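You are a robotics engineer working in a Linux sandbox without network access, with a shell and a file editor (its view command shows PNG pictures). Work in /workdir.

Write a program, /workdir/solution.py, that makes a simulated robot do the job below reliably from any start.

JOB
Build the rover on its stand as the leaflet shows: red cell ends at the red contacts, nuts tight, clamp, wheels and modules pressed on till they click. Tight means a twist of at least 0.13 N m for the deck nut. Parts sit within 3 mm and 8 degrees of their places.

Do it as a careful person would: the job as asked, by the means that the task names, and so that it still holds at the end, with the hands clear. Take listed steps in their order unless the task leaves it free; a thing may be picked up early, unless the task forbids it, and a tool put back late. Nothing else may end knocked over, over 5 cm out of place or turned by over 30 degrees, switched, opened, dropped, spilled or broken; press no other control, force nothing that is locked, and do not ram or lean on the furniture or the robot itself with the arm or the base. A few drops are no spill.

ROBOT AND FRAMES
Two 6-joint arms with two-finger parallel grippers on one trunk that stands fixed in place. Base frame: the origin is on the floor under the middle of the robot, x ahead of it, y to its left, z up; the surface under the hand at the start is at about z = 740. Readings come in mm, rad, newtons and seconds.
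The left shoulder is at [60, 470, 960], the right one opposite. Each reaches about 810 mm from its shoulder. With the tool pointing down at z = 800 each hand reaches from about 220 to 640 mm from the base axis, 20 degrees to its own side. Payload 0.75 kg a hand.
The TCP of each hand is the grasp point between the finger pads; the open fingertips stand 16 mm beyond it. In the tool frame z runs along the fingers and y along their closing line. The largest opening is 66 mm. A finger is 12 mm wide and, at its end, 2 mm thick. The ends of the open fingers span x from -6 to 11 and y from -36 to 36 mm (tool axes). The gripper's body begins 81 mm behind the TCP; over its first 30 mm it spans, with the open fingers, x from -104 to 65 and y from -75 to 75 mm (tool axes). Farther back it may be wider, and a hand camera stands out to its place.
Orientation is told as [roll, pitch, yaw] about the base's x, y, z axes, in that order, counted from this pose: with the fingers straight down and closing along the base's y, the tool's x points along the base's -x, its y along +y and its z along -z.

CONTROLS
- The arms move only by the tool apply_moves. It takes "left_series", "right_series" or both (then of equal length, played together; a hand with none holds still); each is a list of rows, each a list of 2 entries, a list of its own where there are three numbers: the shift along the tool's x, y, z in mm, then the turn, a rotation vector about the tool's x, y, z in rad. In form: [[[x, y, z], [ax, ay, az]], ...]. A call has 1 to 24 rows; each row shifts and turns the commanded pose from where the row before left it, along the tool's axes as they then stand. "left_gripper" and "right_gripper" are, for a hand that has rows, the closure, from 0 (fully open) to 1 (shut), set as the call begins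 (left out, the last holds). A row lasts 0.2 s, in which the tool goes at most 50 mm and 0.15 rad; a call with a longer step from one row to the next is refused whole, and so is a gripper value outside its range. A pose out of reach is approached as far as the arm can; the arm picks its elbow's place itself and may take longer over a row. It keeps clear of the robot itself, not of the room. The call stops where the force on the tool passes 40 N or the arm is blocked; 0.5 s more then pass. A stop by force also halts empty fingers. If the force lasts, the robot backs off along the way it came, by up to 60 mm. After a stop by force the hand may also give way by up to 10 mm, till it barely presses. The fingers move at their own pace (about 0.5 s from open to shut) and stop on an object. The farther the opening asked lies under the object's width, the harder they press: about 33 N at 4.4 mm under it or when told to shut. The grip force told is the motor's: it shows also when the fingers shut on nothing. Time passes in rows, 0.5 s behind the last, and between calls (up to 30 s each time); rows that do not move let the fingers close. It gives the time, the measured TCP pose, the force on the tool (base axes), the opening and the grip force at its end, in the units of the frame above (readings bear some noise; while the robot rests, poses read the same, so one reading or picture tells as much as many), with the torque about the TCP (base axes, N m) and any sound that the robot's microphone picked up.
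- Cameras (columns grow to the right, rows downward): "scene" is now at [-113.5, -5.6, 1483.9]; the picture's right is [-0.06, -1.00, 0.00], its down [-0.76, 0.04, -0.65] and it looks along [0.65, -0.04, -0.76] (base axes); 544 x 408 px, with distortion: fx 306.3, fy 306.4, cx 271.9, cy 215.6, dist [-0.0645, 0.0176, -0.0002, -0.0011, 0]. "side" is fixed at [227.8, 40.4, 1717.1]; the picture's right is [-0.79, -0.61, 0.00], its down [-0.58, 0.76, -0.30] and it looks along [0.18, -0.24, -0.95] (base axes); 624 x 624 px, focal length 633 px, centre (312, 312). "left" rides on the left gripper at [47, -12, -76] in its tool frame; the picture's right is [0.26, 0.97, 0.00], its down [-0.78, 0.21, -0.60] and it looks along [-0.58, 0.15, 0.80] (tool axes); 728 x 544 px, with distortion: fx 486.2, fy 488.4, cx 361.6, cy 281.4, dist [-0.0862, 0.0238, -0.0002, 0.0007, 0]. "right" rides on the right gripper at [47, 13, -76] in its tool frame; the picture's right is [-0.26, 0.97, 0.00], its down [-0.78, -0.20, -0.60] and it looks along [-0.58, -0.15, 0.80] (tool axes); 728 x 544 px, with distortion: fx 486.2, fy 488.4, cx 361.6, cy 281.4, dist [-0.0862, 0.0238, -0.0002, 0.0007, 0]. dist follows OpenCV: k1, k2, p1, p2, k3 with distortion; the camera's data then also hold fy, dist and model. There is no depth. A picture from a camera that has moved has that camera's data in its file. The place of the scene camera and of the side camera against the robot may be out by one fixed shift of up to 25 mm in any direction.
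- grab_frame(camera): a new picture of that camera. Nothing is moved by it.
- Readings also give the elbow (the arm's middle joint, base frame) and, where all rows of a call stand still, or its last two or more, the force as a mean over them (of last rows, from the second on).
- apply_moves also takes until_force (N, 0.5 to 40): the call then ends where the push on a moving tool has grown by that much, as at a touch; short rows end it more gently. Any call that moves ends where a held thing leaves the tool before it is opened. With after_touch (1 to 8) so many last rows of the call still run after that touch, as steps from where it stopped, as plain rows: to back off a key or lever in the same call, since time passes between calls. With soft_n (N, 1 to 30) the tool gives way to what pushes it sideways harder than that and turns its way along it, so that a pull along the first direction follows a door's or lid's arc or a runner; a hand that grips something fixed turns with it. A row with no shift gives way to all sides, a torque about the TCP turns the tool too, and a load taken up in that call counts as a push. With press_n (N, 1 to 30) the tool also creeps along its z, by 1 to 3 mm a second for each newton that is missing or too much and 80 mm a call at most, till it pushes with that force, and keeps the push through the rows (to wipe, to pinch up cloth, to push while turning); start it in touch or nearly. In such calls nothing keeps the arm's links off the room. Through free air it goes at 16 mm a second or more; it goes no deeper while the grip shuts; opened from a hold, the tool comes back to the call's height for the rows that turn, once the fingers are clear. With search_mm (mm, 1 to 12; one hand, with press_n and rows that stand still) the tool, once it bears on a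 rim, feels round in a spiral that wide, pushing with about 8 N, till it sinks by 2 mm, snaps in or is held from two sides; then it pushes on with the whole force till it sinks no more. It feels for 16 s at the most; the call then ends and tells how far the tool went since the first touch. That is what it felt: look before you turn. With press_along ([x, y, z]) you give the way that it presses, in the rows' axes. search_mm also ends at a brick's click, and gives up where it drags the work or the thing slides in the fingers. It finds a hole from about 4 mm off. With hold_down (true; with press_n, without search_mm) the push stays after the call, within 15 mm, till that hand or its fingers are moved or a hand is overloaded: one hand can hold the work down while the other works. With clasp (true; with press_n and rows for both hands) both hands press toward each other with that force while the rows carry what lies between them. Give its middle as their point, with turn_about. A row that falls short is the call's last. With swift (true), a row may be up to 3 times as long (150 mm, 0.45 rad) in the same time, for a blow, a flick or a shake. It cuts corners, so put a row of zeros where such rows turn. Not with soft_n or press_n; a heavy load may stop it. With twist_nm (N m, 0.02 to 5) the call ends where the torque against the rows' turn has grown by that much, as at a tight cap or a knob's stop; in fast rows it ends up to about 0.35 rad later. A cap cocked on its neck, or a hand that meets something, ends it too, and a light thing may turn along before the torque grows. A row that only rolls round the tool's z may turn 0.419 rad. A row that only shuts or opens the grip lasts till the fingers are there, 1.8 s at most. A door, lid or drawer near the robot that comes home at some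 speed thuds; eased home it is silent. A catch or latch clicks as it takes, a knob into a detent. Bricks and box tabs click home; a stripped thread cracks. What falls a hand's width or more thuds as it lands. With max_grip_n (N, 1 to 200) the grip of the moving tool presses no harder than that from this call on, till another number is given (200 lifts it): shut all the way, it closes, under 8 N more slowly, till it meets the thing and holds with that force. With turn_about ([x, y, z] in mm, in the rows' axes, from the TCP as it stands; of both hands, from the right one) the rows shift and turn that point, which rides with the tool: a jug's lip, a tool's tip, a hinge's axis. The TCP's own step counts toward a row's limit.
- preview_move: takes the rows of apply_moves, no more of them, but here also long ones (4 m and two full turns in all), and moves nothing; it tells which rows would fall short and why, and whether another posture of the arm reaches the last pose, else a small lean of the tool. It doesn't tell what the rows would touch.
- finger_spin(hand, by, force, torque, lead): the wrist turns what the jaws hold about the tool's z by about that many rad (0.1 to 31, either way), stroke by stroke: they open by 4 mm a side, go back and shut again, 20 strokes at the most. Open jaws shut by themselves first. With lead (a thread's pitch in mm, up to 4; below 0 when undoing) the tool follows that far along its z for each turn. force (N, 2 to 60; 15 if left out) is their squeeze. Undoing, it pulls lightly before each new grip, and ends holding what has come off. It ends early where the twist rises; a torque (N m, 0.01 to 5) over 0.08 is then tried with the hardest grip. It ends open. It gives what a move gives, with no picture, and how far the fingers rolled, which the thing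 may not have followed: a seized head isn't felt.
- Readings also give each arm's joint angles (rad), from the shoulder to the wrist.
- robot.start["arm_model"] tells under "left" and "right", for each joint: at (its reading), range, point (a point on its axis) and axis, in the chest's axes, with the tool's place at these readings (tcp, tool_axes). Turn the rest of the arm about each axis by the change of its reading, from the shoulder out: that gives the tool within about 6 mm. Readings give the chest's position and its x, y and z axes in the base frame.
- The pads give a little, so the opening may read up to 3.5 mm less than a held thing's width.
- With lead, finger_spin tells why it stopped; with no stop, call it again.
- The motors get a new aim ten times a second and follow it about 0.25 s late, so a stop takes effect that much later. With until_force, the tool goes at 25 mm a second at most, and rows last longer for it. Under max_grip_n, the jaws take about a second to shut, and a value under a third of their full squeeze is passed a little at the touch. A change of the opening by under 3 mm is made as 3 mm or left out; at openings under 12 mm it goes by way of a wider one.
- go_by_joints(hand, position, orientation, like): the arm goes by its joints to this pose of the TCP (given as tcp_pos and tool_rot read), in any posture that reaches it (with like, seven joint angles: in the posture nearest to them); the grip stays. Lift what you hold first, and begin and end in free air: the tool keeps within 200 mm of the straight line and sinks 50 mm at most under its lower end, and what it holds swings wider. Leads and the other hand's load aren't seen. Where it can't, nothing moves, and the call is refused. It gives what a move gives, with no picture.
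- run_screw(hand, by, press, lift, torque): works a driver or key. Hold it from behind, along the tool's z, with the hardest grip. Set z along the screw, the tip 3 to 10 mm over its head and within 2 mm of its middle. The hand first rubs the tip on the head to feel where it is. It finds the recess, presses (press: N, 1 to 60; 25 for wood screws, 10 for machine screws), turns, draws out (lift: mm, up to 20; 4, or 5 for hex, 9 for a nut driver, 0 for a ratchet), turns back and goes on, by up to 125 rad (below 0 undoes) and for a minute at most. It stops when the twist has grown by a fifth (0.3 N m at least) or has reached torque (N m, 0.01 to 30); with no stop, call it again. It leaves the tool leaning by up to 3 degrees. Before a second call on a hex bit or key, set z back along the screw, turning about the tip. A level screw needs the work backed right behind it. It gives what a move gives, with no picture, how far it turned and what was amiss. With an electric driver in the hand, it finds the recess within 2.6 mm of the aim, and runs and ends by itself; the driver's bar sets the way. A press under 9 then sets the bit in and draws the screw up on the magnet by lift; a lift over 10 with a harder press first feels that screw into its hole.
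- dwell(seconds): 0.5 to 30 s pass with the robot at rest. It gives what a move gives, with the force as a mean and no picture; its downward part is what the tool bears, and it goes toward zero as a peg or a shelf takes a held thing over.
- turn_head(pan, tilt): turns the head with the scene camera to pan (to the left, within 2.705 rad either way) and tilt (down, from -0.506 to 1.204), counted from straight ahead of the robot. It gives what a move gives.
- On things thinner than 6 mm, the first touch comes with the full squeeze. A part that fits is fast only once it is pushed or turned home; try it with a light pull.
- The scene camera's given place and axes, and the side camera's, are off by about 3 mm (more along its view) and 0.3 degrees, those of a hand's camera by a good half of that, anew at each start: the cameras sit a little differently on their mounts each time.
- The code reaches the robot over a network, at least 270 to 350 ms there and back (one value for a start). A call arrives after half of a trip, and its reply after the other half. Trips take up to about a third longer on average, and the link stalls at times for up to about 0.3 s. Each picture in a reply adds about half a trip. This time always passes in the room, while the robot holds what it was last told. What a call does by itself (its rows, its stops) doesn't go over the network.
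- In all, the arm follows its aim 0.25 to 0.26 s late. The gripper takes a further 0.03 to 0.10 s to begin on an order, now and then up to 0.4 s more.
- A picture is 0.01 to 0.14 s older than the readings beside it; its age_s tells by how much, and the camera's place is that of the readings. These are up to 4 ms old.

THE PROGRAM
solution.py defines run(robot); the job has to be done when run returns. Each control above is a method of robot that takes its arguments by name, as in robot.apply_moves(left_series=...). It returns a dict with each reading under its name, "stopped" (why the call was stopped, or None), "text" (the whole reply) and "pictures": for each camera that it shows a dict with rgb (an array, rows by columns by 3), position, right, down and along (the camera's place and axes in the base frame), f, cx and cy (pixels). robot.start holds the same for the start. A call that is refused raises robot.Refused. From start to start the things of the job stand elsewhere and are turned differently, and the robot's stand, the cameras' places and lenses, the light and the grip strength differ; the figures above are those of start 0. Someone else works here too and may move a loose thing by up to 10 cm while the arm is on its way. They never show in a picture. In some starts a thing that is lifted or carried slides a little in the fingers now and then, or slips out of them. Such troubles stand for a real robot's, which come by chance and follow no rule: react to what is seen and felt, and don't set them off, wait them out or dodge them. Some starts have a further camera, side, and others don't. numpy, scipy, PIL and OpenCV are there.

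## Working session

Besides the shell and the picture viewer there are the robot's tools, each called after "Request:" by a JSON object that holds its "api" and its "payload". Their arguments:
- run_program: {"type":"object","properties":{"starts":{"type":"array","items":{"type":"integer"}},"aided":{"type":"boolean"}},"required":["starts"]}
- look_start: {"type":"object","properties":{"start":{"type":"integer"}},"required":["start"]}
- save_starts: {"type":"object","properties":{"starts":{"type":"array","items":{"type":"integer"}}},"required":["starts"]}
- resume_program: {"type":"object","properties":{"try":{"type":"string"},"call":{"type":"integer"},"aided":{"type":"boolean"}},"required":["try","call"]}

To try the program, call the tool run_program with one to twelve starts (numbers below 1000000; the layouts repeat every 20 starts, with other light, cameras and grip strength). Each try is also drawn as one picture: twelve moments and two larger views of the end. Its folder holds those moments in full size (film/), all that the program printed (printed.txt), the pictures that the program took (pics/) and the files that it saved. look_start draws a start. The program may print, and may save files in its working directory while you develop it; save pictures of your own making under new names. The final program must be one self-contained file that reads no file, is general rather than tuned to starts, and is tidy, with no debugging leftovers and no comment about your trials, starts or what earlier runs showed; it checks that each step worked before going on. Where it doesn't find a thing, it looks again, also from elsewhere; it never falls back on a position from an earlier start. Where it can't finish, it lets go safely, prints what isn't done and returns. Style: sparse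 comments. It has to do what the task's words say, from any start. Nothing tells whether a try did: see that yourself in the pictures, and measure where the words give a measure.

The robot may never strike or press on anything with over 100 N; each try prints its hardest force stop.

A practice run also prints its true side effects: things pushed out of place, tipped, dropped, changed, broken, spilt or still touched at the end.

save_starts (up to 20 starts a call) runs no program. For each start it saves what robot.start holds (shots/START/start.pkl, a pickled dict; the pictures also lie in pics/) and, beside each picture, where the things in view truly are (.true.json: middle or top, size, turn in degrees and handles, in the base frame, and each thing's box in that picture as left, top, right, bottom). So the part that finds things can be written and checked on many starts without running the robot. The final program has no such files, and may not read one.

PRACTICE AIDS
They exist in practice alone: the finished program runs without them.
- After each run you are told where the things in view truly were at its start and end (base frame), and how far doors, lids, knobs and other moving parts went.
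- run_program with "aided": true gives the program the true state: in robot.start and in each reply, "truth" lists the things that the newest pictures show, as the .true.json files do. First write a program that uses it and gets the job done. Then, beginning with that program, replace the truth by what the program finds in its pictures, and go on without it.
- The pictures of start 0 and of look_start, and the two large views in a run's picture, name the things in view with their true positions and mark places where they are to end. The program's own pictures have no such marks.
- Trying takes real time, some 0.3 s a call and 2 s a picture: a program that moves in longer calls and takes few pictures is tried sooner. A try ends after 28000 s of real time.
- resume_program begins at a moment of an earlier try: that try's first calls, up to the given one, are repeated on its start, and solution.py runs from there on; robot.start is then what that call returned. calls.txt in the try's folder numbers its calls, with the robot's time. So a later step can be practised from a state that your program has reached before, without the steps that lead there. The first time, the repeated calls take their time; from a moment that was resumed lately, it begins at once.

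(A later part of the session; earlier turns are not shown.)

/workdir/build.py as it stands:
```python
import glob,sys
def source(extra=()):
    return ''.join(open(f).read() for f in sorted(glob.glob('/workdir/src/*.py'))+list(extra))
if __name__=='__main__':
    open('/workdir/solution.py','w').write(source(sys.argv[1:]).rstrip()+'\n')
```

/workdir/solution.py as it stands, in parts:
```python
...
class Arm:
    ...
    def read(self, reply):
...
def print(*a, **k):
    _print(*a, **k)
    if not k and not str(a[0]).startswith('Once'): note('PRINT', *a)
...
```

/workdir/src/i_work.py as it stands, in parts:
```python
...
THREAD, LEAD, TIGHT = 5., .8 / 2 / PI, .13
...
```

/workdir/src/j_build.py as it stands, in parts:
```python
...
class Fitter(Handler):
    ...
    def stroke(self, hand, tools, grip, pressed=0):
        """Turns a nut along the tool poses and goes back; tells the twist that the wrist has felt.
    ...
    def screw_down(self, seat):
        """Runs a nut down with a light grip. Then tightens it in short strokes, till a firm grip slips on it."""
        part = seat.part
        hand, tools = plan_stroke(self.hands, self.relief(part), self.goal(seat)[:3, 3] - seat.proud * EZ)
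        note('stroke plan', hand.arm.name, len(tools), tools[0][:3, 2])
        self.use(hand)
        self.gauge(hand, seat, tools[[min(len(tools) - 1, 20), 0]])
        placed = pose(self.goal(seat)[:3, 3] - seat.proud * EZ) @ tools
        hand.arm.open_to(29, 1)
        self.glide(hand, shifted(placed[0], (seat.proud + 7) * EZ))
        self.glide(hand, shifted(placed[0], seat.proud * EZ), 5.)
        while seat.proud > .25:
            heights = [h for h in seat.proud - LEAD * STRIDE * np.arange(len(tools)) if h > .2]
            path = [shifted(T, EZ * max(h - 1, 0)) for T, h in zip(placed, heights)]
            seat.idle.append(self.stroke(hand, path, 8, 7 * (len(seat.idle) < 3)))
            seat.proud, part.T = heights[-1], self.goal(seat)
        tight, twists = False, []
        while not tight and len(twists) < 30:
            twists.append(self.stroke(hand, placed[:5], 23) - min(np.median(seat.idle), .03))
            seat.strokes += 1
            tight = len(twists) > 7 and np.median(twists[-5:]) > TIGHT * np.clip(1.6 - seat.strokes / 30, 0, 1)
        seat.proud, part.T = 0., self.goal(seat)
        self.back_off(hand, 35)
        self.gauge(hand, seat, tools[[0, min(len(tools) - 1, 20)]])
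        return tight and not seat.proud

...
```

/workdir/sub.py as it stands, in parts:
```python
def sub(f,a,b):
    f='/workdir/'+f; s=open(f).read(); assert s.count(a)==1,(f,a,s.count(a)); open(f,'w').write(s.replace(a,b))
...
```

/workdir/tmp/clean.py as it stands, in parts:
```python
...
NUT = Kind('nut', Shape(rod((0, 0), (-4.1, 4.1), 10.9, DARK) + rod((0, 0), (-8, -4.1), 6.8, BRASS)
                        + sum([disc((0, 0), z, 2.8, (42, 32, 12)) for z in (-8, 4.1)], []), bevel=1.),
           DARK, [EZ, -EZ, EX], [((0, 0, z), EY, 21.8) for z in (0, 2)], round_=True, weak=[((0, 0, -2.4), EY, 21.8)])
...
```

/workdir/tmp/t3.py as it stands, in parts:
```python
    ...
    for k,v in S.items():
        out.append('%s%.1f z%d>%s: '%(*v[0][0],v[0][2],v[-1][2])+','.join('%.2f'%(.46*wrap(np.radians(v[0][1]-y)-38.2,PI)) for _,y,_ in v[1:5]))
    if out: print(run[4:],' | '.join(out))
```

```bash
cd /workdir; cat src/g_plan.py | sed -n '/def plan_stroke/,/^def \|^class /p'; grep -n "STRIDE\|THREAD\|TIGHT\|LEAD\|PAD_X" src/*.py | head -20; grep -n "NUT" src/e_kit.py; cat exp/dev.py | head -120
```

```text
def plan_stroke(hands, relief, centre):
    """The hand, and the tool poses about a nut's centre, of the best clockwise stroke."""
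    options, count = [], round(2 * PI / STRIDE)
    for hand, tilt, side, dip in itertools.product(hands, np.arange(0, 1.15, .1), BOTH, (4.2, 2.3)):
        R = ry(side * tilt) @ DOWN
        grip = pose((2.4 * np.sin(tilt) - dip) * EZ - R @ [PAD_X - side * min(11 * tilt, PAD_X), 0, 16], R)
        tools = np.array([pose(centre, rz(-a)) @ grip for a in np.arange(count) * STRIDE])
        cost = strain(hand, tools)
        cost[crowding(relief, tools, 22, 29) > 0] = np.inf
        q = hand.arm.joints(inv(hand.base) @ tools)[0]
        open_ = (cost < np.inf) & (np.abs(q - np.roll(q, 1, 0)).max(1) < .45)
        for first in np.flatnonzero(open_ & ~np.roll(open_, 1)):
            k = (first + np.arange(np.argmin(np.roll(open_, -first)))) % count
            if len(k) > 3:
                options.append((2.5 / (len(k) - 1) / STRIDE + 2 * tilt + .3 * cost[k].mean() - .1 * side - .3 * dip, hand,
                                pose(-centre) @ tools[k]))
    if not options:
        raise Trouble('no way to turn a nut')
    return min(options, key=lambda o: o[0])[1:]


LOOKS = np.array([rz(lean) @ ry(tilt) @ rz(roll - lean) @ DOWN for tilt in np.arange(5) * .22
                  for lean in np.arange(16 if tilt else 1) * PI / 8 for roll in np.arange(12) * PI / 6])


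def plan_look(hands, relief, point, distance, along=-EZ):
src/e_kit.py:7:THREADED = (90, 90, 85)
src/e_kit.py:30:    return (rod(at, (53.7 - base, 65.3 - base), 2.45, THREADED) + rod(at, (65.3 - base, 67.15 - base), 1.5, THREADED)
src/g_plan.py:5:PAD_X = 3.3
src/g_plan.py:12:REGRASP, STRIDE = 4., PI / 28
src/g_plan.py:88:            poses = np.array([pose(middle - R @ [PAD_X, 0, depth], R) for R, depth in tried])
src/g_plan.py:209:    options, count = [], round(2 * PI / STRIDE)
src/g_plan.py:212:        grip = pose((2.4 * np.sin(tilt) - dip) * EZ - R @ [PAD_X - side * min(11 * tilt, PAD_X), 0, 16], R)
src/g_plan.py:213:        tools = np.array([pose(centre, rz(-a)) @ grip for a in np.arange(count) * STRIDE])
src/g_plan.py:221:                options.append((2.5 / (len(k) - 1) / STRIDE + 2 * tilt + .3 * cost[k].mean() - .1 * side - .3 * dip, hand,
src/i_work.py:6:THREAD, LEAD, TIGHT = 5., .8 / 2 / PI, .13
src/i_work.py:30:        self.proud, self.idle, self.strokes = THREAD * (self.kind is NUT), [0.], 0
src/i_work.py:259:            tools = np.array([pose([x, y, 1.8], rz(s * PI / 2) @ DOWN) @ pose([-PAD_X, 0, -16]) for s in BOTH])
src/j_build.py:209:        arm, pad = hand.arm, (PAD_X, 0, 13)
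src/j_build.py:247:            heights = [h for h in seat.proud - LEAD * STRIDE * np.arange(len(tools)) if h > .2]
src/j_build.py:255:            tight = len(twists) > 7 and np.median(twists[-5:]) > TIGHT * np.clip(1.6 - seat.strokes / 30, 0, 1)
src/j_build.py:277:            seat.proud = float(np.clip(seat.proud + off[2] - .3, 0, THREAD))
155:NUT = Kind('nut', Shape(rod((0, 0), (-4.1, 4.1), 10.9, DARK) + rod((0, 0), (-8, -4.1), 6.8, BRASS)


import os, pickle, time, traceback, json
np.set_printoptions(precision=2, suppress=True, linewidth=220)
_T0 = time.time(); _OUT = open('out.txt', 'w') if 'runs' in os.getcwd() else None; _N = [0, 0]
def note(*a): print('%3d' % _N[0], *a, file=_OUT, flush=True)
_NAMED = {k: v for k, v in globals().items() if isinstance(v, (Kind, Shape))}
_NAMED.update({k + '.shape': v.shape for k, v in _NAMED.items() if isinstance(v, Kind)})
class _P(pickle.Pickler):
    def persistent_id(self, o):
        if isinstance(o, _Spy): return 'robot'
        if isinstance(o, Finder): return 'finder'
        if isinstance(o, type) and o.__name__ in globals(): return 'class ' + o.__name__
        for k, v in _NAMED.items():
            if v is o: return k
class _U(pickle.Unpickler):
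    def persistent_load(self, k):
        if k == 'robot': return self.robot
        if k == 'finder': return Finder()
        return globals()[k[6:]] if k.startswith('class ') else _NAMED[k]
class _Spy:
    def __init__(self, robot): self.r = robot; self.start = robot.start; self.Refused = robot.Refused; self.truth = None
    def __getattr__(self, name):
        def f(**k):
            r = getattr(self.r, name)(**k); _N[0] += 1
            if name == 'grab_frame': self.truth = r.get('truth')
            if r.get('stopped') or 'heard' in r['text']: note('  >>', name, r.get('stopped'), [l for l in r['text'].splitlines() if 'heard' in l])
            odd = [l for l in r['text'].splitlines() if re.search('short|measured|reach|could|block', l)]
            if odd and not r.get('stopped'): note('  ?>', odd)
            return r
        return f
def save(w, S, tag):
    w._relief = (None, None); w._table = w.finder.table
    with open('state_%s.pkl' % tag, 'wb') as f: _P(f).dump((w, S, _N[0]))
    note('== saved', tag, 'call', _N[0], 'real %.0f' % (time.time() - _T0), 'cpu %.0f' % time.process_time())
_look = Bench.look
def _logged(self, hand, first=False):
    v = _look(self, hand, first); f = v.__dict__.pop('fit')
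    if self.parts or f[0].share < .45: note('    look', *['%d %.2f' % (g.count, g.share) for g in f], change(ORIGIN, self.chassis.T) * [1, 1, 1, 1e3, 1e3, 1e3])
    v.call = _N[0]
    with open('views.log', 'ab') as o: pickle.dump(dict(call=_N[0], hand=hand.arm.name, T=v.T, tool=hand.tool(), width=hand.arm.width, load=hand.load and (hand.load.kind.name, hand.held), parts=[(p.kind.name, p.T, bool(p.seat)) for p in self.parts if p is not hand.load], truth=self.rig.robot.truth, base=hand.base, chassis=self.chassis.T, mount=hand.mount), o)
    return v
Bench.look = _logged
def session(robot, cls):
    spy = _Spy(robot); cfg = json.load(open('/workdir/exp/cfg.json'))
    if cfg.get('resume'):
        u = _U(open('/workdir/runs/%s/state_%s.pkl' % tuple(cfg['resume']), 'rb')); u.robot = spy; w, S, _N[0] = u.load()
        w.finder.table = getattr(w, '_table', ORIGIN)
        w.finder.ground = Relief([(MAT, ORIGIN)] + w.bodies(*[p for p in w.parts if not p.seat]))
        for h in w.hands:
            if not hasattr(h, 'centre'): h.centre, h.meetings = ORIGIN, [0.]; h.anchor = h.anchor[0], h.anchor[1] @ h.mount
        w.stuck = False
        for old, new in zip(S, seats()):
            if not hasattr(old, 'idle'): old.idle, old.strokes = [0.], 0
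            for k in ('entry', 'tip', 'push', 'slant', 'inside', 'mark'): setattr(old, k, getattr(new, k))
    else:
        w = cls(Rig(spy)); S = w.seats; w.begin()
        for p in w.parts: note(p.kind.name, '%.2f' % p.merit, p.T[:3, 3], p.T[2, :3])
        note('missing', [k.name for k in w.missing()]); save(w, S, 's')
    return w, cfg
def flip_test(w, kind, ups=(-1, 1)):
    part = min([p for p in w.parts if p.kind is kind], key=lambda p: abs(p.T[0, 3] + 50))
    for up in ups:
        def now(): return min([p for p in w.parts if p.kind is kind], key=lambda p: norm(p.T[:3, 3] - now.at))
        now.at = part.T[:3, 3]
        def one():
            p = now(); relief = w.relief(p)
            goal = [T for spot in parking_spots(relief, kind, [w.hands[1].shoulder]) for T in laid(relief, kind, spot, [rx(PI * (up < 0))])][0]
            m = w.plan(p, goal)
            if not m: raise Trouble('no plan')
            w.pick(p, m); now.at = m.end[:3, 3]; w.set_down(m.hand, m.end); note('FLIP', p.T[:3, 3], p.T[2, :3])
        note('FLIPPED', up, w.persist(one, lambda: now().T[2, 2] * up > .9)); part = now()
```

```bash
cd /workdir; sed -n '173,362p' runs/024_start9/out.txt | grep -v "stroke [0-9][0-9] " | sed -E 's/start.*twist/twist/; s/ w [0-9.]+ .*//' | cut -c1-150
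```

```text
577 NUT 13 22 [-0.19  0.53 -0.83] [([484.0, -105.0, 820.0], -167.0, 0)]
579     look 900 0.62 424 0.65 [-0.21 -0.05  0.01 -0.    0.   22.92]
587     2.4 [([484.0, -105.0, 819.0], 57.0, 0)]
596     4.7 [([484.0, -106.0, 819.0], -76.0, 0)]
601     7.1 [([484.0, -106.0, 819.0], 148.0, 0)]
657     35.3 [([484.0, -106.0, 815.0], -21.0, 0)]
663     37.6 [([484.0, -106.0, 815.0], -151.0, 0)]
666 stroke 4 16 twist 0.051
668     [([484.0, -106.0, 815.0], -174.0, 0)]
671 stroke 4 16 twist 0.288
673     [([484.0, -106.0, 815.0], 162.0, 0)]
676 stroke 4 16 twist 0.191
678     [([484.0, -106.0, 815.0], 161.0, 0)]
679 stroke 4 16 twist 0.207
681     [([484.0, -106.0, 815.0], 160.0, 0)]
682 stroke 4 20 twist 0.139
684     [([484.0, -106.0, 815.0], 160.0, 0)]
685 stroke 4 20 twist 0.213
687     [([485.0, -106.0, 815.0], 159.0, 0)]
688 stroke 4 25 twist 0.176
690     [([484.0, -106.0, 815.0], 155.0, 0)]
691 stroke 4 25 twist 0.247
693     [([484.0, -106.0, 815.0], 147.0, 0)]
694 stroke 4 33 twist 0.489
696     [([484.0, -106.0, 815.0], 137.0, 0)]
697 stroke 4 33 twist 0.317
699     [([484.0, -106.0, 815.0], 136.0, 0)]
700 stroke 4 200 twist 0.480
702     [([484.0, -106.0, 815.0], 136.0, 0)]
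703 stroke 4 200 twist 0.360
705     [([484.0, -106.0, 815.0], 135.0, 0)]
707 == saved n13 call 707 real 405 cpu 22
708 NUT 14 22 [-0.71 -0.34 -0.62] [([337.0, -183.0, 820.0], 125.0, 0)]
710     look 0 0.00 94 0.61 [-1.48  0.66  0.01 -0.    0.    0.04]
717     2.4 [([339.0, -184.0, 819.0], -8.0, 0)]
722     4.7 [([339.0, -183.0, 819.0], -141.0, 0)]
727     7.1 [([339.0, -184.0, 819.0], 85.0, 0)]
766     35.3 [([339.0, -183.0, 815.0], -82.0, 0)]
771     37.6 [([339.0, -184.0, 815.0], 151.0, 0)]
773 stroke 4 16 twist 0.010
775     [([339.0, -185.0, 815.0], 128.0, 0)]
776 stroke 4 16 twist 0.082
778     [([339.0, -184.0, 815.0], 105.0, 0)]
779 stroke 4 16 twist 0.026
781     [([339.0, -184.0, 815.0], 100.0, 0)]
782 stroke 4 16 twist 0.111
784     [([339.0, -183.0, 815.0], 94.0, 0)]
785 stroke 4 20 twist 0.179
787     [([338.0, -183.0, 815.0], 92.0, 0)]
789 stroke 4 20 twist 0.228
791     [([338.0, -183.0, 815.0], 91.0, 0)]
792 stroke 4 25 twist 0.281
794     [([338.0, -183.0, 815.0], 82.0, 0)]
796 stroke 4 25 twist 0.238
798     [([338.0, -183.0, 815.0], 82.0, 0)]
802 stroke 4 33 twist 0.308
804     [([338.0, -183.0, 815.0], 80.0, 0)]
805 stroke 4 33 twist 0.365
807     [([338.0, -183.0, 815.0], 79.0, 0)]
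811 stroke 4 200 twist 0.310
813     [([338.0, -183.0, 815.0], 79.0, 0)]
815 stroke 4 200 twist 0.273
817     [([338.0, -183.0, 815.0], 78.0, 0)]
819 == saved n14 call 819 real 661 cpu 23
820 NUT 15 53 [ 0.23  0.18 -0.96] [([339.0, -95.0, 820.0], -150.0, 0)]
822     look 562 0.86 364 0.54 [-0.2   0.54  0.01 -0.    0.   -5.42]
833     5.8 [([338.0, -95.0, 819.0], -125.0, 0)]
876     35.0 [([338.0, -97.0, 815.0], 18.0, 0)]
881     37.6 [([338.0, -97.0, 815.0], -127.0, 0)]
882 stroke 4 16 twist 0.017
884     [([338.0, -97.0, 815.0], -153.0, 0)]
885 stroke 4 16 twist 0.162
887     [([338.0, -97.0, 815.0], -177.0, 0)]
888 stroke 4 16 twist 0.179
890     [([338.0, -96.0, 815.0], -179.0, 0)]
891 stroke 4 16 twist 0.223
893     [([338.0, -96.0, 815.0], -180.0, 0)]
894 stroke 4 20 twist 0.205
896     [([338.0, -96.0, 815.0], 179.0, 0)]
900 stroke 4 20 twist 0.207
902     [([338.0, -96.0, 815.0], 178.0, 0)]
904 stroke 4 25 twist 0.133
906     [([338.0, -96.0, 815.0], 175.0, 0)]
907 stroke 4 25 twist 0.162
909     [([338.0, -96.0, 815.0], 166.0, 0)]
910 stroke 4 33 twist 0.361
912     [([338.0, -96.0, 815.0], 157.0, 0)]
913 stroke 4 33 twist 0.372
915     [([338.0, -95.0, 815.0], 156.0, 0)]
916 stroke 4 200 twist 0.348
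918     [([338.0, -95.0, 815.0], 155.0, 0)]
919 stroke 4 200 twist 0.388
921     [([338.0, -95.0, 815.0], 155.0, 0)]
923 == saved n15 call 923 real 870 cpu 25
924 NUT 12 20 [ 0.  0. -1.] [([484.0, -174.0, 820.0], -48.0, 0)]
927     look 489 0.91 416 0.52 [-0.75  0.6   0.01 -0.    0.   -4.94]
937     2.1 [([484.0, -174.0, 819.0], -170.0, 0)]
941     4.3 [([484.0, -174.0, 819.0], 67.0, 0)]
945     6.4 [([484.0, -174.0, 819.0], -55.0, 0)]
1009     34.1 [([485.0, -174.0, 815.0], 176.0, 0)]
1013     36.2 [([485.0, -174.0, 815.0], 55.0, 0)]
1020     37.6 [([485.0, -174.0, 815.0], -22.0, 0)]
1023 stroke 4 16 twist 0.060
1025     [([485.0, -174.0, 815.0], -48.0, 0)]
1027 stroke 4 16 twist 0.205
1029     [([485.0, -174.0, 815.0], -71.0, 0)]
1031 stroke 4 16 twist 0.218
1033     [([484.0, -174.0, 815.0], -78.0, 0)]
1035 stroke 4 16 twist 0.291
1037     [([484.0, -174.0, 815.0], -78.0, 0)]
1038 stroke 4 20 twist 0.233
1040     [([484.0, -174.0, 815.0], -79.0, 0)]
1043 stroke 4 20 twist 0.235
1045     [([484.0, -174.0, 815.0], -80.0, 0)]
1047 stroke 4 25 twist 0.163
1049     [([484.0, -174.0, 815.0], -84.0, 0)]
1052 stroke 4 25 twist 0.171
1054     [([484.0, -174.0, 815.0], -92.0, 0)]
1056 stroke 4 33 twist 0.384
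1058     [([484.0, -174.0, 815.0], -102.0, 0)]
1061 stroke 4 33 twist 0.435
1063     [([484.0, -174.0, 815.0], -103.0, 0)]
1066 stroke 4 200 twist 0.416
1068     [([484.0, -174.0, 815.0], -103.0, 0)]
1073 stroke 4 200 twist 0.415
1075     [([484.0, -174.0, 815.0], -104.0, 0)]
1076   >> finger_spin the twist at the wrist rose to the torque asked for []
1077 spin 0.2 t: 2283.7 | left_tcp_pos: [268.3, 441.6, 1028.9] | left_tool_rot: [0.004, -0.005, 0.0] | left_force: [-0.5, -0.3, 1.0] | left_mean force
1078   >> finger_spin the twist at the wrist rose to the torque asked for []
1079 spin 0.3 t: 2300.6 | left_tcp_pos: [268.3, 441.6, 1028.9] | left_tool_rot: [0.004, -0.005, 0.0] | left_force: [0.5, -0.1, 0.6] | left_mean force:
1080   >> finger_spin the grip shut on nothing []
1081 spin 0.45 t: 2334.9 | left_tcp_pos: [268.3, 441.6, 1028.9] | left_tool_rot: [0.004, -0.005, 0.0] | left_force: [0.2, 0.1, -0.3] | left_mean force
1082   >> finger_spin the grip shut on nothing []
```

```bash
cd /workdir; cp -r src src_036; cat > tmp/e52.py <<'EOF'
from sub import *
sub('src/j_build.py', """            twists.append(self.stroke(hand, placed[:5], 23) - min(np.median(seat.idle), .03))
            seat.strokes += 1
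            tight = len(twists) > 7 and np.median(twists[-5:]) > TIGHT * np.clip(1.6 - seat.strokes / 30, 0, 1)
""", """            grip = min(max(25, 17 + len(twists)), 32)
            twists.append(self.stroke(hand, placed[:5], grip) - min(np.median(seat.idle), .03))
            tight = len(twists) > 7 and sorted(twists)[-4] > TIGHT * 1.1
""")
sub('src/i_work.py', "self.proud, self.idle, self.strokes = THREAD * (self.kind is NUT), [0.], 0", "self.proud, self.idle = THREAD * (self.kind is NUT), [0.]")
EOF
cat sub.py; PYTHONPATH=. python3 tmp/e52.py; grep -n "strokes" src/*.py
sed -i 's/.46\*wrap(np.radians(v\[0\]\[1\]-y)-38.2,PI)/.2+.44*wrap(np.radians(v[0][1]-y)-38.22,PI)/; s/%(\.2+\(.*\),PI)) for/%(.2+\1,PI)) for/' tmp/t3.py; ./py tmp/t3.py 036
```

```text
def sub(f,a,b):
    f='/workdir/'+f; s=open(f).read(); assert s.count(a)==1,(f,a,s.count(a)); open(f,'w').write(s.replace(a,b))
def swap(f,start,end,new):
    f='/workdir/'+f; s=open(f).read(); i=s.index(start); j=s.index(end,i+1) if end else len(s); open(f,'w').write(s[:i]+new+s[j:])
src/j_build.py:236:        """Runs a nut down with a light grip. Then tightens it in short strokes, till a firm grip slips on it."""
start401 r0.0 z820>815.0: 0.26 | r0.5 z820>815.0: 0.25 | r0.0 z820>815.0: 0.24 | l0.0 z820>815.0: 0.22
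start402 r0.4 z820>815.0: 0.31 | r0.7 z820>815.0: 0.37 | r0.0 z820>815.0: 0.27 | r0.0 z820>815.0: 0.29
start404 r0.0 z820>815.0: 0.23 | r0.2 z820>815.0: 0.26 | r0.0 z820>815.0: 0.20 | r0.0 z820>815.0: 0.25
start407 r0.2 z820>815.0: 0.35 | r0.5 z820>815.0: 0.22 | r0.0 z820>815.0: 0.23 | l0.0 z820>815.0: 0.22
start409 r0.0 z820>815.0: 0.24 | r0.0 z820>815.0: 0.24 | r0.0 z820>815.0: 0.22 | r0.0 z820>815.0: 0.24
start411 r0.4 z820>815.0: 0.27 | l0.3 z820>815.0: 0.29 | r0.0 z820>815.0: 0.29 | l0.0 z820>815.0: 0.29
start412 r0.2 z820>815.0: 0.25 | r0.5 z820>815.0: 0.68 | r0.0 z820>815.0: 0.23 | r0.0 z820>815.0: 0.20
start415 r0.2 z820>815.0: 0.26 | r0.5 z820>815.0: 0.25 | r0.0 z820>815.0: 0.35 | l0.0 z820>815.0: 0.26
start416 r0.5 z820>815.0: 0.23 | l0.5 z820>815.0: 0.26 | r0.0 z820>815.0: 0.20 | l0.0 z820>815.0: 0.22
start417 r0.0 z820>815.0: 0.22 | r0.2 z820>815.0: 0.37 | r0.0 z820>815.0: 0.24 | r0.0 z820>815.0: 0.22
start418 r0.6 z820>815.0: 0.29 | l0.6 z820>815.0: 0.28 | r0.0 z820>815.0: 0.27 | l0.0 z820>815.0: 0.46
start419 r0.4 z820>815.0: 0.22 | r0.7 z820>815.0: 0.32 | r0.0 z820>815.0: 0.25 | l0.0 z820>815.0: 0.27
```

```bash
cd /workdir; cat src/h_bench.py src/i_work.py | grep -v "^\s*note(" 
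```

```text
# ---------------------------------------------------------------- looking and moving about

KIT = {DECK: 1, MOTOR: 2, CELL: 2, CONTROLLER: 1, DRIVER: 1, WHEEL: 2, RANGE: 1, CLAMP: 1, SOUNDER: 1, SPACER: 4, NUT: 4}
FRAME = Shape(box((-300, 185), (-700, 700), (700, 840), DARK) + sum([rod((60, 470 * s), (840, 1000), 95, DARK) for s in BOTH], []))


class Bench:
    """The two hands, and the things on the table as far as they have been seen."""

    def __init__(self, rig):
        self.rig, self.parts, self.views, self.active = rig, [], [], None
        self.finder, self.chassis = Finder(), Part(BODY, ORIGIN)
        self.cells = np.array([(x, y, 5.) for x in np.arange(-185, 161, 15) for y in np.arange(-435, 436, 15)])
        self.hands, self.top, self._relief = [], self.chassis, (None, None)

    def bodies(self, *but):
        held = {hand.load: hand.held for hand in self.hands if hand.load}
        return [(p.kind.shape, held.get(p, p.T)) for p in self.parts + [self.chassis] if p not in but]

    def relief(self, *but):
        base = self.hands[0].base
        frame = pose((base[:3, 3] / 8).round() * 8, rz(round(heading(base[:, 0]) / .03) * .03))
        bodies = [(shape, pose((T[:3, 3] * 2).round() / 2, rotation(rotvec(T[:3, :3]).round(2))))
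                  for shape, T in self.bodies(*but, *[hand.load for hand in self.hands])]
        behind = [apply(inv(self.finder.table) @ p.T, p.kind.shape.hull)[:, 0].max() - 162 for p in self.parts if abs(p.T[1, 3]) < 250]
        bodies += [(MAT, ORIGIN), (SURROUNDS, self.finder.table @ pose(round(max([0, *behind])) * EX)), (FRAME, frame)]
        key = b''.join(T.tobytes() for _, T in bodies)
        if key != self._relief[0]:
            self._relief = key, Relief(bodies)
        return self._relief[1]

    def begin(self):
        """Clears the head's view, finds the station, lets each hand find it too, and looks for the parts."""
        rig, start = self.rig, self.rig.robot.start
        self.hands = [Hand(arm, start['pictures'][arm.name], pose([-480, 0, -748])) for arm in rig.arms]
        for hand in self.hands:
            hand.arm.resume()
            hand.arm.slide([hand.idle], width=WIDEST)
        for pan, tilt in ((0, .95), (-.3, .8), (.3, .8)):
            rig.call('turn_head', pan=pan, tilt=tilt)
            view = View(rig.picture('scene'))
            view.T = self.hands[0].base @ view.T
            station, score = rough_fit(BENCH, spread([100, 150, 3], [.005, .005, .25]), view)
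            if score > .25:
                break
        else:
            raise Trouble('the station is not to be seen')
        for hand in self.hands:
            hand.base = inv(station) @ hand.base
        self.views = [self.find_station(hand, True) for hand in self.hands]
        seen_from = [hand.seen_at for hand in self.hands]
        self.survey()
        for hand, q in zip(self.hands, seen_from):
            hand.anchor = q, hand.tool(q) @ hand.mount

    def find_station(self, hand, first=False):
        for k in range(5):
            self.turn_to(np.array([-20, hand.side * (70 - 20 * k), 0]), 290 - 15 * k, [hand], rz(2. * k) @ [.1 * k, 0, -1])
            if k == 2:
                hand.unsettle(20.)
            view = self.look(hand, first or k > 1)
            if view.sure:
                return view
        raise Trouble(f'the {hand.arm.name} hand does not find the station')

    def use(self, hand):
        """Sends the other hand out of the way."""
        if self.active not in (None, hand):
            self.rest(self.active)
        self.active = hand

    def rest(self, hand):
        self.go(hand, hand.tool(hand.idle))

    def go(self, hand, tool, pace=45.):
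        if hand.arm.astray or hand.arm.played > 100 and not hand.load:
            hand.arm.resume()
        hand.arm.slide(plan_route(hand, self.relief(), tool), pace)
        if hand.arm.lag > .025:
            hand.arm.play_rows([], 3)
        if hand.arm.astray:
            raise Stopped(f'the {hand.arm.name} arm has not got where it was sent')

    def turn_to(self, point, distance, hands=None, along=-EZ):
        hand, tool = plan_look(hands or self.hands, self.relief(), point, distance, along)
        self.use(hand)
        if hand.arm.width < WIDEST - 3:
            hand.arm.open_to(WIDEST)
        self.go(hand, tool)
        return hand

    def track(self, shape, T, cov, slip, view, others):
        """Fits a thing that mostly stays put but may have slid; tells also whether it has."""
        fit = Fit(shape, T, cov, [view], others)
        if fit.share < .5 and fit.count > 80:
            slid = Fit(shape, T, cov + slip, [view], others)
            if slid.share > max(.33, 1.25 * fit.share):
                return slid, True
        return fit, False

    def look(self, hand, first=False):
        """Takes a picture and finds from it where the hand truly is, and the rover, which has play on its stand."""
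        view = hand.view(self.rig.picture(hand.arm.name))
        others = self.bodies() + self.finder.fixed[1:]
        if first:
            T = rough_fit(BENCH, hand.doubt(), view)[0]
            for _ in range(4):
                fit = Fit(STATION, T, hand.doubt() / 20, [view], others, tries=3000)
                T = fit.T
        else:
            fit, slid = self.track(MAT, ORIGIN, hand.doubt(), sliding(5, 200), view, others)
            for each in self.hands * slid:
                each.unsettle(5.)
        view.sure = fit.share > (.42 if first else .3) and fit.count > 30
        view.fit = [fit]  # DEV
        if view.sure:
            hand.learn(view, fit.T, fit.info)
        if view.sure or not first:
            self.follow_rover(hand, view)
        return view

    def follow_rover(self, hand, view):
        top, doubt, play = self.top, hand.doubt(), sliding(.4, 70)
        A = adjoint(inv(top.T))
        fit, slid = self.track(top.kind.shape, top.T, A @ (doubt + play) @ A.T, sliding(2, 70), view,
                               self.bodies(top) + self.finder.fixed)
        view.fit.append(fit)  # DEV
        view.amiss = fit.count > 150 and fit.share < .1
        if fit.count > 40 and fit.share > .25:
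            play, seen, info = sliding(2, 70) if slid else play, fit.T @ inv(top.T), A.T @ fit.info @ A
            error = step(doubt @ np.linalg.solve(doubt + play, change(ORIGIN, seen)))
            hand.learn(view, error, info @ np.linalg.inv(np.eye(6) + play @ info))
            self.shift_rover(step(change(error, seen)))

    def shift_rover(self, motion):
        for part in [self.chassis] + [p for p in self.parts if p.seat]:
            part.T = motion @ part.T

    def cover(self, views):
        """How well each cell of the table has been seen."""
        seen = np.zeros(len(self.cells))
        for view in views:
            sight_ = self.cells - view.T[:3, 3]
            shown = np.all([view.shows(view.project(self.cells + d)) for d in 14 * np.r_[np.eye(3), -np.eye(3)[:2]]], 0)
            seen += shown * np.clip(2.5 * -unit(sight_)[:, 2] - 1.1, 0, 1) * np.clip((420 - norm(sight_)) / 130, 0, 1)
        return seen

    def scan(self, need, views, most, slant, least=.1):
        """Looks at the table till its cells have been seen as often as needed."""
        near = np.exp(-.5 * (norm(self.cells[:, None] - self.cells) / 55) ** 2)
        aimed = np.zeros(len(self.cells))
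        for _ in range(most):
            lack = near @ np.clip(need - self.cover(views), 0, 1) / near.sum(1).max() / (1 + 2 * aimed)
            if lack.max() < least:
                break
            k = (lack * (1 + 3 * (self.cells[:, 1] * self.active.side > -60) * (lack > least))).argmax()
            aimed += near[k]
            with suppress(Trouble):
                view = self.look(self.turn_to(self.cells[k], 235, along=rz(2.4 * len(views)) @ [slant, 0, -1]))
                views += [view] * bool(view.sure)
        return views

    def missing(self):
        return {kind: n for kind, count in KIT.items() if (n := count - sum(p.kind is kind for p in self.parts))}

    def recognise(self, views, least=.4):
        for view in views:
            self.finder.prepare(view, self.bodies())
        for kind, count in self.missing().items():
            self.parts += self.finder.search(kind, count, views, self.bodies(), least)

    def survey(self, kind=None):
        """Looks over the whole table, and again from elsewhere while parts (of a kind) are missing."""
        views, self.views = self.views, []
        for need, most, slant, least in ((1.1, 18, .2, .45), (2.2, 12, .45, .33), (3.3, 10, .6, .2)):
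            self.recognise(self.scan(need, views, most, slant), least)
            if kind not in self.missing() if kind else not self.missing():
                break
            if kind:
                self.finder.depth = 185

    def search_near(self, kind, place, views=()):
        """Looks for a part that is not where it was."""
        views, near = list(views), norm(self.cells - place * [1, 1, 0])
        for need, most in ((0, 0), (1.2 * (near < 45), 2), (1.5 * (near < 120), 5)):
            self.recognise(self.scan(need, views, most, .45, .02))
            if kind not in self.missing():
                return
        self.survey(kind)

    def review(self, part, view):
        """Corrects a lying part's pose by a new view; False if it isn't there."""
        finder, kind, others = self.finder, part.kind, self.bodies(part)
        finder.prepare(view, others)
        fit = Fit(kind.shape, part.T, spread(1., .025), [view], finder.fixed + others)
        stayed = finder.rate(kind, fit, [view]).merit > finder.FAINT and kind.off(fit.T, part.T)[0] < 2
        views = finder.showing(kind, part.T, part.views, 2) * int(stayed) + [view]
        for earlier in views[:-1]:
            finder.prepare(earlier, others)
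        found = [finder.identify(kind, view, part.T[:3, 3], views, others)]
        found.append(finder.rate(kind, finder.settle(kind, part.T, views, others), views))
        found[-1].weight *= 1.15
        best = max(found, key=lambda p: p.weight)
        if best.merit < (finder.FAINT if stayed and best is found[-1] else finder.LEAST):
            return False
        T = kind.nearest(best.T, part.T)
        if kind is WHEEL:
            sides = [T, T @ pose(R=rx(PI))]
            T = max(sides, key=lambda T: sum(finder.evidence(v, *skin(kind.shape, T, v.T[:3, 3], 30)[:2]).sum() for v in views)
                    + 4 * T[:3, 2] @ part.T[:3, 2])
        part.T = Fit(kind.shape, T, world_spread(T, [.25, .25, .1], .003), [view], finder.fixed + others).T
        part.views, part.merit = views, best.merit
        return True


# ---------------------------------------------------------------- handling parts

feel_load_fits = []  # DEV
THREAD, LEAD, TIGHT = 5., .8 / 2 / PI, .13
RESTS = (-28.5, 275., 8.), (*HOLDER, 16.)


class Moved(Trouble):
    """A part is not where it was taken to be."""


class Seat:
    """A part's place on its host (None: the chassis).

    The part comes in against `way`. Its `tip` may first touch `entry` mm before its place, and it is past all rims
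    `inside` mm before it. It is pushed with up to `push` N, at a `slant` that keeps the rover from tipping. The
    `mark` is what it goes onto, as seen from the place. A nut stands `proud` by the thread still to be run down.
    """

    def __init__(self, kind, T, entry, tip, push, host=None, mark=None, way=EZ, slant=0 * EZ, inside=None):
        self.kind, self.T, self.entry, self.tip, self.push = kind, T, entry, tip, push
        self.host, self.mark, self.way, self.slant = host, mark, way, slant
        self.clicks, self.inside = push > 20, inside or max(entry - 2.5, .8)
        self.empty()

    def empty(self):
        self.part, self.done = None, False
        self.proud, self.idle = THREAD * (self.kind is NUT), [0.]


class Handler(Bench):
    """Takes parts up and lays them down."""

    def __init__(self, rig):
        super().__init__(rig)
        self.shunned = []

    def steer(self, hand, tool, point=(0, 0, 10), way=EZ, levers=(15, 15), free=True, force=0 * EZ):
        """One small move toward a tool pose; errors along a way count less. A hand that gives way along it is free."""
        R = hand.base[:3, :3]
        along = np.outer(way @ R, way @ R)
        across = np.eye(3) - along
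        weights = block_diag(across + .4 * along, levers[0] * across + levers[1] * along)
        hand.arm.nudge(hand.joints(tool), point, weights,
                       lambda shift: free or R @ shift @ way > 1 and norm(force) < 3, force @ R)

    def glide(self, hand, tool, pace=12., free=True):
        """A straight move at an easy pace."""
        here, before = hand.tool(), hand.arm.q
        parts = np.linspace(0, 1, 2 + int(norm(tool[:3, 3] - here[:3, 3]) / 15))[1:]
        hand.arm.slide([hand.joints(blend(here, tool, f)) for f in parts], pace)
        if free:
            hand.arm.learn(before, True)

    def opening(self, part, tool, width):
        """A wide opening that still clears the things around."""
        relief = self.relief(part)
        for gap in (16, 12, 9, 7):
            if crowding(relief, tool[None], width, min(width + gap + 1, WIDEST))[0] < 0:
                return min(width + gap, WIDEST)
        return width + 5

    def back_off(self, hand, distance=45.):
        here = hand.tool()
        for lean in (0, .5, 1):
            tool = shifted(here, unit(-here[:3, 2] + lean * EZ) * distance)
            if strain(hand, tool[None])[0] < np.inf:
                return self.glide(hand, tool, 15., False)
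        self.glide(hand, here @ pose([0, 0, -15]), free=False)

    def lose(self, part, views=()):
        """Forgets where a part is and looks for it."""
        self.parts.remove(part)
        self.search_near(part.kind, part.T[:3, 3], views)
        raise Moved(f'the {part.kind.name} was not where it should be')

    def approach(self, hand, part, G, width):
        """Brings the hand near a grasp, with two looks on the way. It opens to at least a width."""
        planned = part.T
        self.use(hand)
        if hand.arm.width < WIDEST - 3:
            hand.arm.open_to(WIDEST, 1)
        for back in (min(part.kind.girth / 4, 14) + 65, 32):
            tool = part.T @ G @ pose([0, 0, -back])
            if back > 40:
                self.go(hand, tool if strain(hand, tool[None])[0] < np.inf else part.T @ G @ pose([0, 0, -40]))
            else:
                if crowding(self.relief(part), tool[None], WIDEST, WIDEST, 1)[0] > -2:
                    hand.arm.open_to(width, 1)
                self.glide(hand, tool, 20.)
            view = self.look(hand)
            if part.seat or part is self.chassis:
                continue
            if not self.review(part, view):
                self.shunned.append(part.T @ G)
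                self.back_off(hand)
                self.lose(part, [view])
            distance, turn = part.kind.off(part.T, planned)
            if distance > 6 or turn > .15:
                self.back_off(hand, 25)
                raise Moved(f'the {part.kind.name} lay otherwise')

    def seize(self, hand, part, g, twist=0.):
        """Shuts the fingers on a part. One that lies askew to them by a twist is squared as they close."""
        grasps, arm = grasps_of(part.kind), hand.arm
        G = inv(part.T) @ spun(part.T @ grasps.poses[g], twist, apply(part.T, grasps.middle[g]))
        width, least = grasps.width[g], gape(grasps.width[g], twist)
        self.approach(hand, part, G, max(least, width + 16))
        tool = part.T @ G
        if crowding(self.relief(part), tool[None], width, width + 4)[0] > 1.5:
            self.shunned.append(tool)
            raise Moved(f'no room round the {part.kind.name}')
        arm.open_to(self.opening(part, tool, least - 5), 1)
        self.glide(hand, tool @ pose([0, 0, -13]))
        for back in (8, 3.5, 0, 0, 0):
            if back or norm(change(hand.tool(), tool)[:3]) > .9:
                self.steer(hand, tool @ pose([0, 0, -back]), way=tool[:3, 2])
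        arm.open_to(0, 4, max_grip_n=200)
        if not width - 5 < arm.width < width + 2:
            arm.open_to(max(arm.width, width) + 10)
            self.back_off(hand)
            self.shunned.append(tool)
            if part.seat or part is self.chassis:
                raise Moved(f'the {part.kind.name} was not caught')
            self.lose(part)

    def take_up(self, hand, part, g, twist=0.):
        """Grips a part and notes how it sits in the hand, squared and centred by the fingers."""
        self.seize(hand, part, g, twist)
        middle, closing, width = part.kind.pinches[grasps_of(part.kind).pinch[g]]
        grip = inv(hand.tool()) @ part.T
        R, centre = grip[:3, :3], apply(grip, middle)
        across = EY - R[:, 2] * R[1, 2] if part.kind.round or part.kind is DECK else R @ closing * np.sign(R[1] @ closing)
        R = swing(across, EY) @ R
        hand.load, hand.pinch = part, (centre * [1, 0, 1], width)
        hand.grip = hand.first_grip = pose(centre * [1, 0, 1] - R @ middle, R)

    def pick(self, part, move):
        hand, part.T = move.hand, move.start
        self.take_up(hand, part, move.grasp, move.twist)
        P = apply(part.T, part.kind.shape.points)
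        self.glide(hand, shifted(hand.tool(), EZ * max(25, (self.relief().under(P, 3) - P[:, 2]).max() + 10)), 8., False)

    def feel_load(self, hand, view):
        """Finds in a view how the held part sits; it may have slid down between the fingers."""
        part, tool, width = hand.load, hand.tool(), hand.arm.width
        if width < hand.pinch[1] - 6:
            raise Stopped(f'the {part.kind.name} has left the fingers')
        gap = view.project(apply(tool, list(itertools.product((-6, 14), around(0, width / 2), (-6, 20)))))
        cv2.fillConvexPoly(view.free, cv2.convexHull(gap.astype(np.int32)), 1)
        others = self.finder.fixed + self.bodies(part) + [(jaws(round(width)), tool)]
        A = adjoint(inv(hand.first_grip) @ pose(hand.pinch[0]))
        aside = .9 if len(hand.meetings) < 6 else .45
        tight, loose = spread([.6, aside, .6], [.006, .015, .006]), spread([3, aside, 3], [.012, .12, .012])
        T = tool @ hand.first_grip
        slides = [-d * EZ for d in (0, 5, 10, 15)] + [d * T[:3, 1] for d in (-9, -6, -3, 3, 6, 9) if part.kind is CLAMP]
        firm, *slid = (Fit(part.kind.shape, shifted(T, slide), A @ cov @ A.T, [view], others, worth=60)
                       for slide, cov in [(0 * EZ, tight)] + [(slide, loose) for slide in slides])
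        feel_load_fits[:] = [firm, *slid]  # DEV
        slid = max(slid, key=lambda fit: fit.share - 4 / (fit.count + 1))
        if slid.share - 4 / (slid.count + 1) > max(1.2 * firm.share + .04, .2):
            firm, hand.first_grip = slid, inv(tool) @ slid.T
        elif firm.count > 50 and firm.share > .35:
            hand.recentre(apply(inv(tool) @ firm.T @ inv(hand.first_grip), hand.pinch[0])[1])
        hand.grip = inv(hand.tool()) @ firm.T

    def release(self, hand):
        part = hand.load
        part.T, part.views, hand.load = hand.held, [], None
        hand.arm.ease(wait=3, width=self.opening(part, hand.tool(), hand.pinch[1] - 2))
        self.back_off(hand, 40 + part.kind.girth / 4)
        hand.arm.open_to(WIDEST, 1)

    def set_down(self, hand, T):
        """Lays the held part down, to take it anew."""
        part = hand.load
        self.go(hand, shifted(T, 28 * EZ) @ inv(hand.grip), 35.)
        self.feel_load(hand, self.look(hand))
        tool = T @ inv(hand.grip)
        self.glide(hand, shifted(tool, 8 * EZ))
        for height in (4, 1, -1.5):
            self.steer(hand, shifted(tool, height * EZ), free=height > 2)
        hand.arm.ease()
        self.release(hand)
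        view = self.look(hand)
        if not self.review(part, view):
            self.lose(part, [view])

    def put_back(self, hand):
        """Lays the held part where it came from or, if that is awkward or off the mat, on a free spot."""
        part, width, relief = hand.load, hand.pinch[1], self.relief()
        turns = [rz(yaw) @ part.kind.levelled(part.T)[:3, :3] for yaw in np.arange(12) * PI / 6]
        places = [part.T] + [T for spot in parking_spots(relief, part.kind, [hand.shoulder])
                             for T in laid(relief, part.kind, spot, turns)]
        tools = np.array(places) @ inv(hand.grip)
        cost = np.minimum(strain(hand, tools), 50) + np.minimum(strain(hand, pose(28 * EZ) @ tools), 50)
        cost += 3 * np.maximum(crowding(relief, tools, width, width + 5), 0)
        cost[0] -= 6 if part.kind in (DECK, WHEEL, CELL) or relief.under(apply(part.T, part.kind.shape.hull)).min() > -1 else -6
        self.set_down(hand, places[cost.argmin()])

    def plan(self, part, goal, lift=30 * EZ, without=None):
        m = plan_carry(self.hands, self.relief(part, without), part.kind, part.T, goal, lift, self.shunned)
        return m

    def park(self, part):
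        """Lays a part that is in the way on a free spot of the mat."""
        relief, kind = self.relief(), part.kind
        turns = [rz(yaw) @ kind.levelled(part.T)[:3, :3] for yaw in (0, .8, -.8, 1.6)]
        for spot in parking_spots(relief, kind, [part.T[:3, 3]]):
            for T in laid(relief, kind, spot, turns)[:1]:
                if move := self.plan(part, T):
                    self.pick(part, move)
                    return self.set_down(move.hand, move.end)
        raise Trouble(f'the {kind.name} is in the way')

    def hold_in_place(self, part, way, hands=None):
        """The hand and the grasp that are best to push a part along a way."""
        grasps = grasps_of(part.kind)
        options = [(hand, *grasps.costs(hand, part.T, self.relief(part), way)) for hand in hands or self.hands]
        hand, costs, poses = min(options, key=lambda o: (o[1] + grasps.cost + grasps.weak).min())
        g = (costs + grasps.cost + grasps.weak).argmin()
        if costs[g] + grasps.weak[g] == np.inf:
            raise Trouble(f'no grasp reaches the {part.kind.name}')
        part.T = poses[g]
        return hand, g

    def haul(self, distance):
        """Pulls the station part of a distance nearer, by the foot of one of the chassis's front studs.

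        An arm is strong only along its own reach, so it pulls on a slant. The other arm then makes up for that.
        """
        aside, force, off = -self.active.drift()[1, 3], 0., np.zeros(3)
        way = np.array([-1, .5 if aside < 4 else -.5, 0])
        length = min(distance, max(distance / 2 + abs(aside), 20))
        hand, g = self.hold_in_place(self.chassis, length * way, [self.hands[int(way[1] < 0)]])
        self.seize(hand, self.chassis, g)
        arm, start = hand.arm, hand.tool()
        with suppress(Stopped):
            while -off[0] < length - 2 and force < 45 and norm(arm.force) < 35 and arm.lag < .1 and arm.width > 1.5:
                self.steer(hand, shifted(start, off + 4 * way), way=-unit(way), free=False, force=-force * EX)
                before, off = off, (hand.tool() - start)[:3, 3] * [1, 1, 0]
                force += np.clip(3.5 - (off - before) @ unit(way), -1, 2.5 if norm(arm.force) < 28 else 1)
            arm.ease()
        self.leave_station([hand], off)

    def push_back(self):
        """Slides the station toward where it stood; each hand takes one of the mat's emptied rests."""
        goals, widths = [], []
        for hand in self.hands:
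            self.find_station(hand)
        for hand, (x, y, width) in zip(self.hands, RESTS):
            tools = np.array([pose([x, y, 1.8], rz(s * PI / 2) @ DOWN) @ pose([-PAD_X, 0, -16]) for s in BOTH])
            tool, self.active = tools[strain(hand, tools).argmin()], hand
            self.go(hand, shifted(tool, 50 * EZ))
            self.look(hand)
            hand.arm.open_to(width + 18, 1)
            self.glide(hand, shifted(tool, 14 * EZ))
            for height in (7, 2.5, 0):
                self.steer(hand, shifted(tool, height * EZ))
            hand.arm.open_to(0, 4, max_grip_n=200)
            goals.append(apply(hand.drift(), hand.tool()[:3, 3]))
            widths.append(hand.arm.width)

        def lacks():
            return np.array([goal - hand.tool()[:3, 3] for hand, goal in zip(self.hands, goals)]) * [1, 1, 0]
        first, last, forces = lacks(), lacks(), np.full(2, 5.)
        with suppress(Stopped):
            while lacks()[:, 0].max() > 12 and forces.max() < 36:
                if any(abs(hand.arm.width - width) > 2.5 for hand, width in zip(self.hands, widths)):
                    break
                k = lacks()[:, 0].argmax()
                hand, lack = self.hands[k], lacks()[k]
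                forces[k] += np.clip(1.5 - .5 * (last[k, 0] - lack[0]), -1, 1.5)
                last[k] = lack
                lift = np.clip(3 + 2 * (goals[k][2] - hand.tool()[2, 3]), -6, 3)
                hand.arm.ease((forces[k] * unit(lack + 10 * EX) + lift * EZ) @ hand.base[:3, :3])
        for hand in self.hands:
            hand.arm.ease()
        self.leave_station(self.hands, (first - lacks()).mean(0))

    def leave_station(self, hands, moved):
        """Takes hands off the station that they have moved, and finds it anew."""
        for hand in self.hands:
            hand.base = shifted(hand.base, -moved)
            hand.unsettle(8.)
        for hand in hands:
            hand.arm.open_to(hand.arm.width + 12)
            self.back_off(hand, 55)
        for hand in sorted(self.hands, key=lambda hand: hand is not self.active):
            self.find_station(hand)
        self.finder.table = hand.drift()
```

```bash
cd /workdir; cat final.py; python3 -m pyflakes --version 2>&1 | head -1; python3 final.py; cat > tmp/lint.py <<'EOF'
import ast,re,collections
src=open('/workdir/solution.py').read(); t=ast.parse(src)
names=collections.Counter(n.id for n in ast.walk(t) if isinstance(n,ast.Name) and isinstance(n.ctx,ast.Load))
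attrs=collections.Counter(n.attr for n in ast.walk(t) if isinstance(n,ast.Attribute) and isinstance(n.ctx,ast.Load))
for n in t.body:
    if isinstance(n,(ast.FunctionDef,ast.ClassDef)) and not names[n.name]: print('unused def',n.name)
    if isinstance(n,ast.Assign):
        for x in ast.walk(n):
            if isinstance(x,ast.Name) and isinstance(x.ctx,ast.Store) and not names[x.id]: print('unused global',x.id)
    if isinstance(n,(ast.Import,ast.ImportFrom)):
        for a in n.names:
            if not names[(a.asname or a.name).split('.')[0]]: print('unused import',a.name)
    if isinstance(n,ast.ClassDef):
        for m in n.body:
            if isinstance(m,ast.FunctionDef) and not attrs[m.name] and not m.name.startswith('__'): print('unused method',n.name,m.name)
for a in sorted({n.attr for n in ast.walk(t) if isinstance(n,ast.Attribute) and isinstance(n.ctx,ast.Store)}):
    if not attrs[a]: print('attr never read',a)
for f in ast.walk(t):
    if isinstance(f,ast.FunctionDef):
        st={n.id for n in ast.walk(f) if isinstance(n,ast.Name) and isinstance(n.ctx,ast.Store)}|{a.arg for a in f.args.args}
        ld={n.id for n in ast.walk(f) if isinstance(n,ast.Name) and isinstance(n.ctx,ast.Load)}|{n.target.id for n in ast.walk(f) if isinstance(n,ast.AugAssign) and isinstance(n.target,ast.Name)}
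        u=st-ld-{'_','self'}
        if u: print('unused local',f.name,u)
import builtins
alld={n.id for n in ast.walk(t) if isinstance(n,ast.Name) and isinstance(n.ctx,ast.Store)}|{n.arg for n in ast.walk(t) if isinstance(n,ast.arg)}|{n.name for n in ast.walk(t) if isinstance(n,(ast.FunctionDef,ast.ClassDef,ast.ExceptHandler))}|{(a.asname or a.name).split('.')[0] for n in ast.walk(t) if isinstance(n,(ast.Import,ast.ImportFrom)) for a in n.names}
print('undefined',[n for n in names if n not in alld and not hasattr(builtins,n)])
print('long lines',sum(len(l)>125 for l in src.splitlines()),sum(len(l)>130 for l in src.splitlines()))
for i,l in enumerate(src.splitlines()):
    if '#' in l: print(i+1,l.strip()[:130])
EOF
python3 tmp/lint.py
```

```text
"""Writes the clean solution.py: the sources without their development lines."""
import ast, re, sys
from build import source
lines = [l for l in source().splitlines() if not l.strip().startswith('note(') and not l.endswith('# DEV')]
text = '\n'.join(lines).rstrip() + '\n'
tree = ast.parse(text)
assert 'note' not in re.findall(r'\bnote\b(?=\()', text) and 'traceback' not in text
open(sys.argv[1] if len(sys.argv) > 1 else '/workdir/solution.py', 'w').write(text)
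print(len(lines), 'lines; longest', max(map(len, lines)))
python3.13: No module named pyflakes
2527 lines; longest 135
unused def wrap
unused method View on_level
unused global STRETCH
unused local search {'strength'}
undefined []
long lines 8 5
33 # ---------------------------------------------------------------- geometry
143 # ---------------------------------------------------------------- shapes
296 # ---------------------------------------------------------------- pictures
543 # ---------------------------------------------------------------- arms
790 # ---------------------------------------------------------------- the kit
964 # ---------------------------------------------------------------- what is known of the bench
1288 # ---------------------------------------------------------------- planning
1566 # ---------------------------------------------------------------- looking and moving about
1779 # ---------------------------------------------------------------- handling parts
2070 # ---------------------------------------------------------------- fitting parts
2335 # ---------------------------------------------------------------- the job
```

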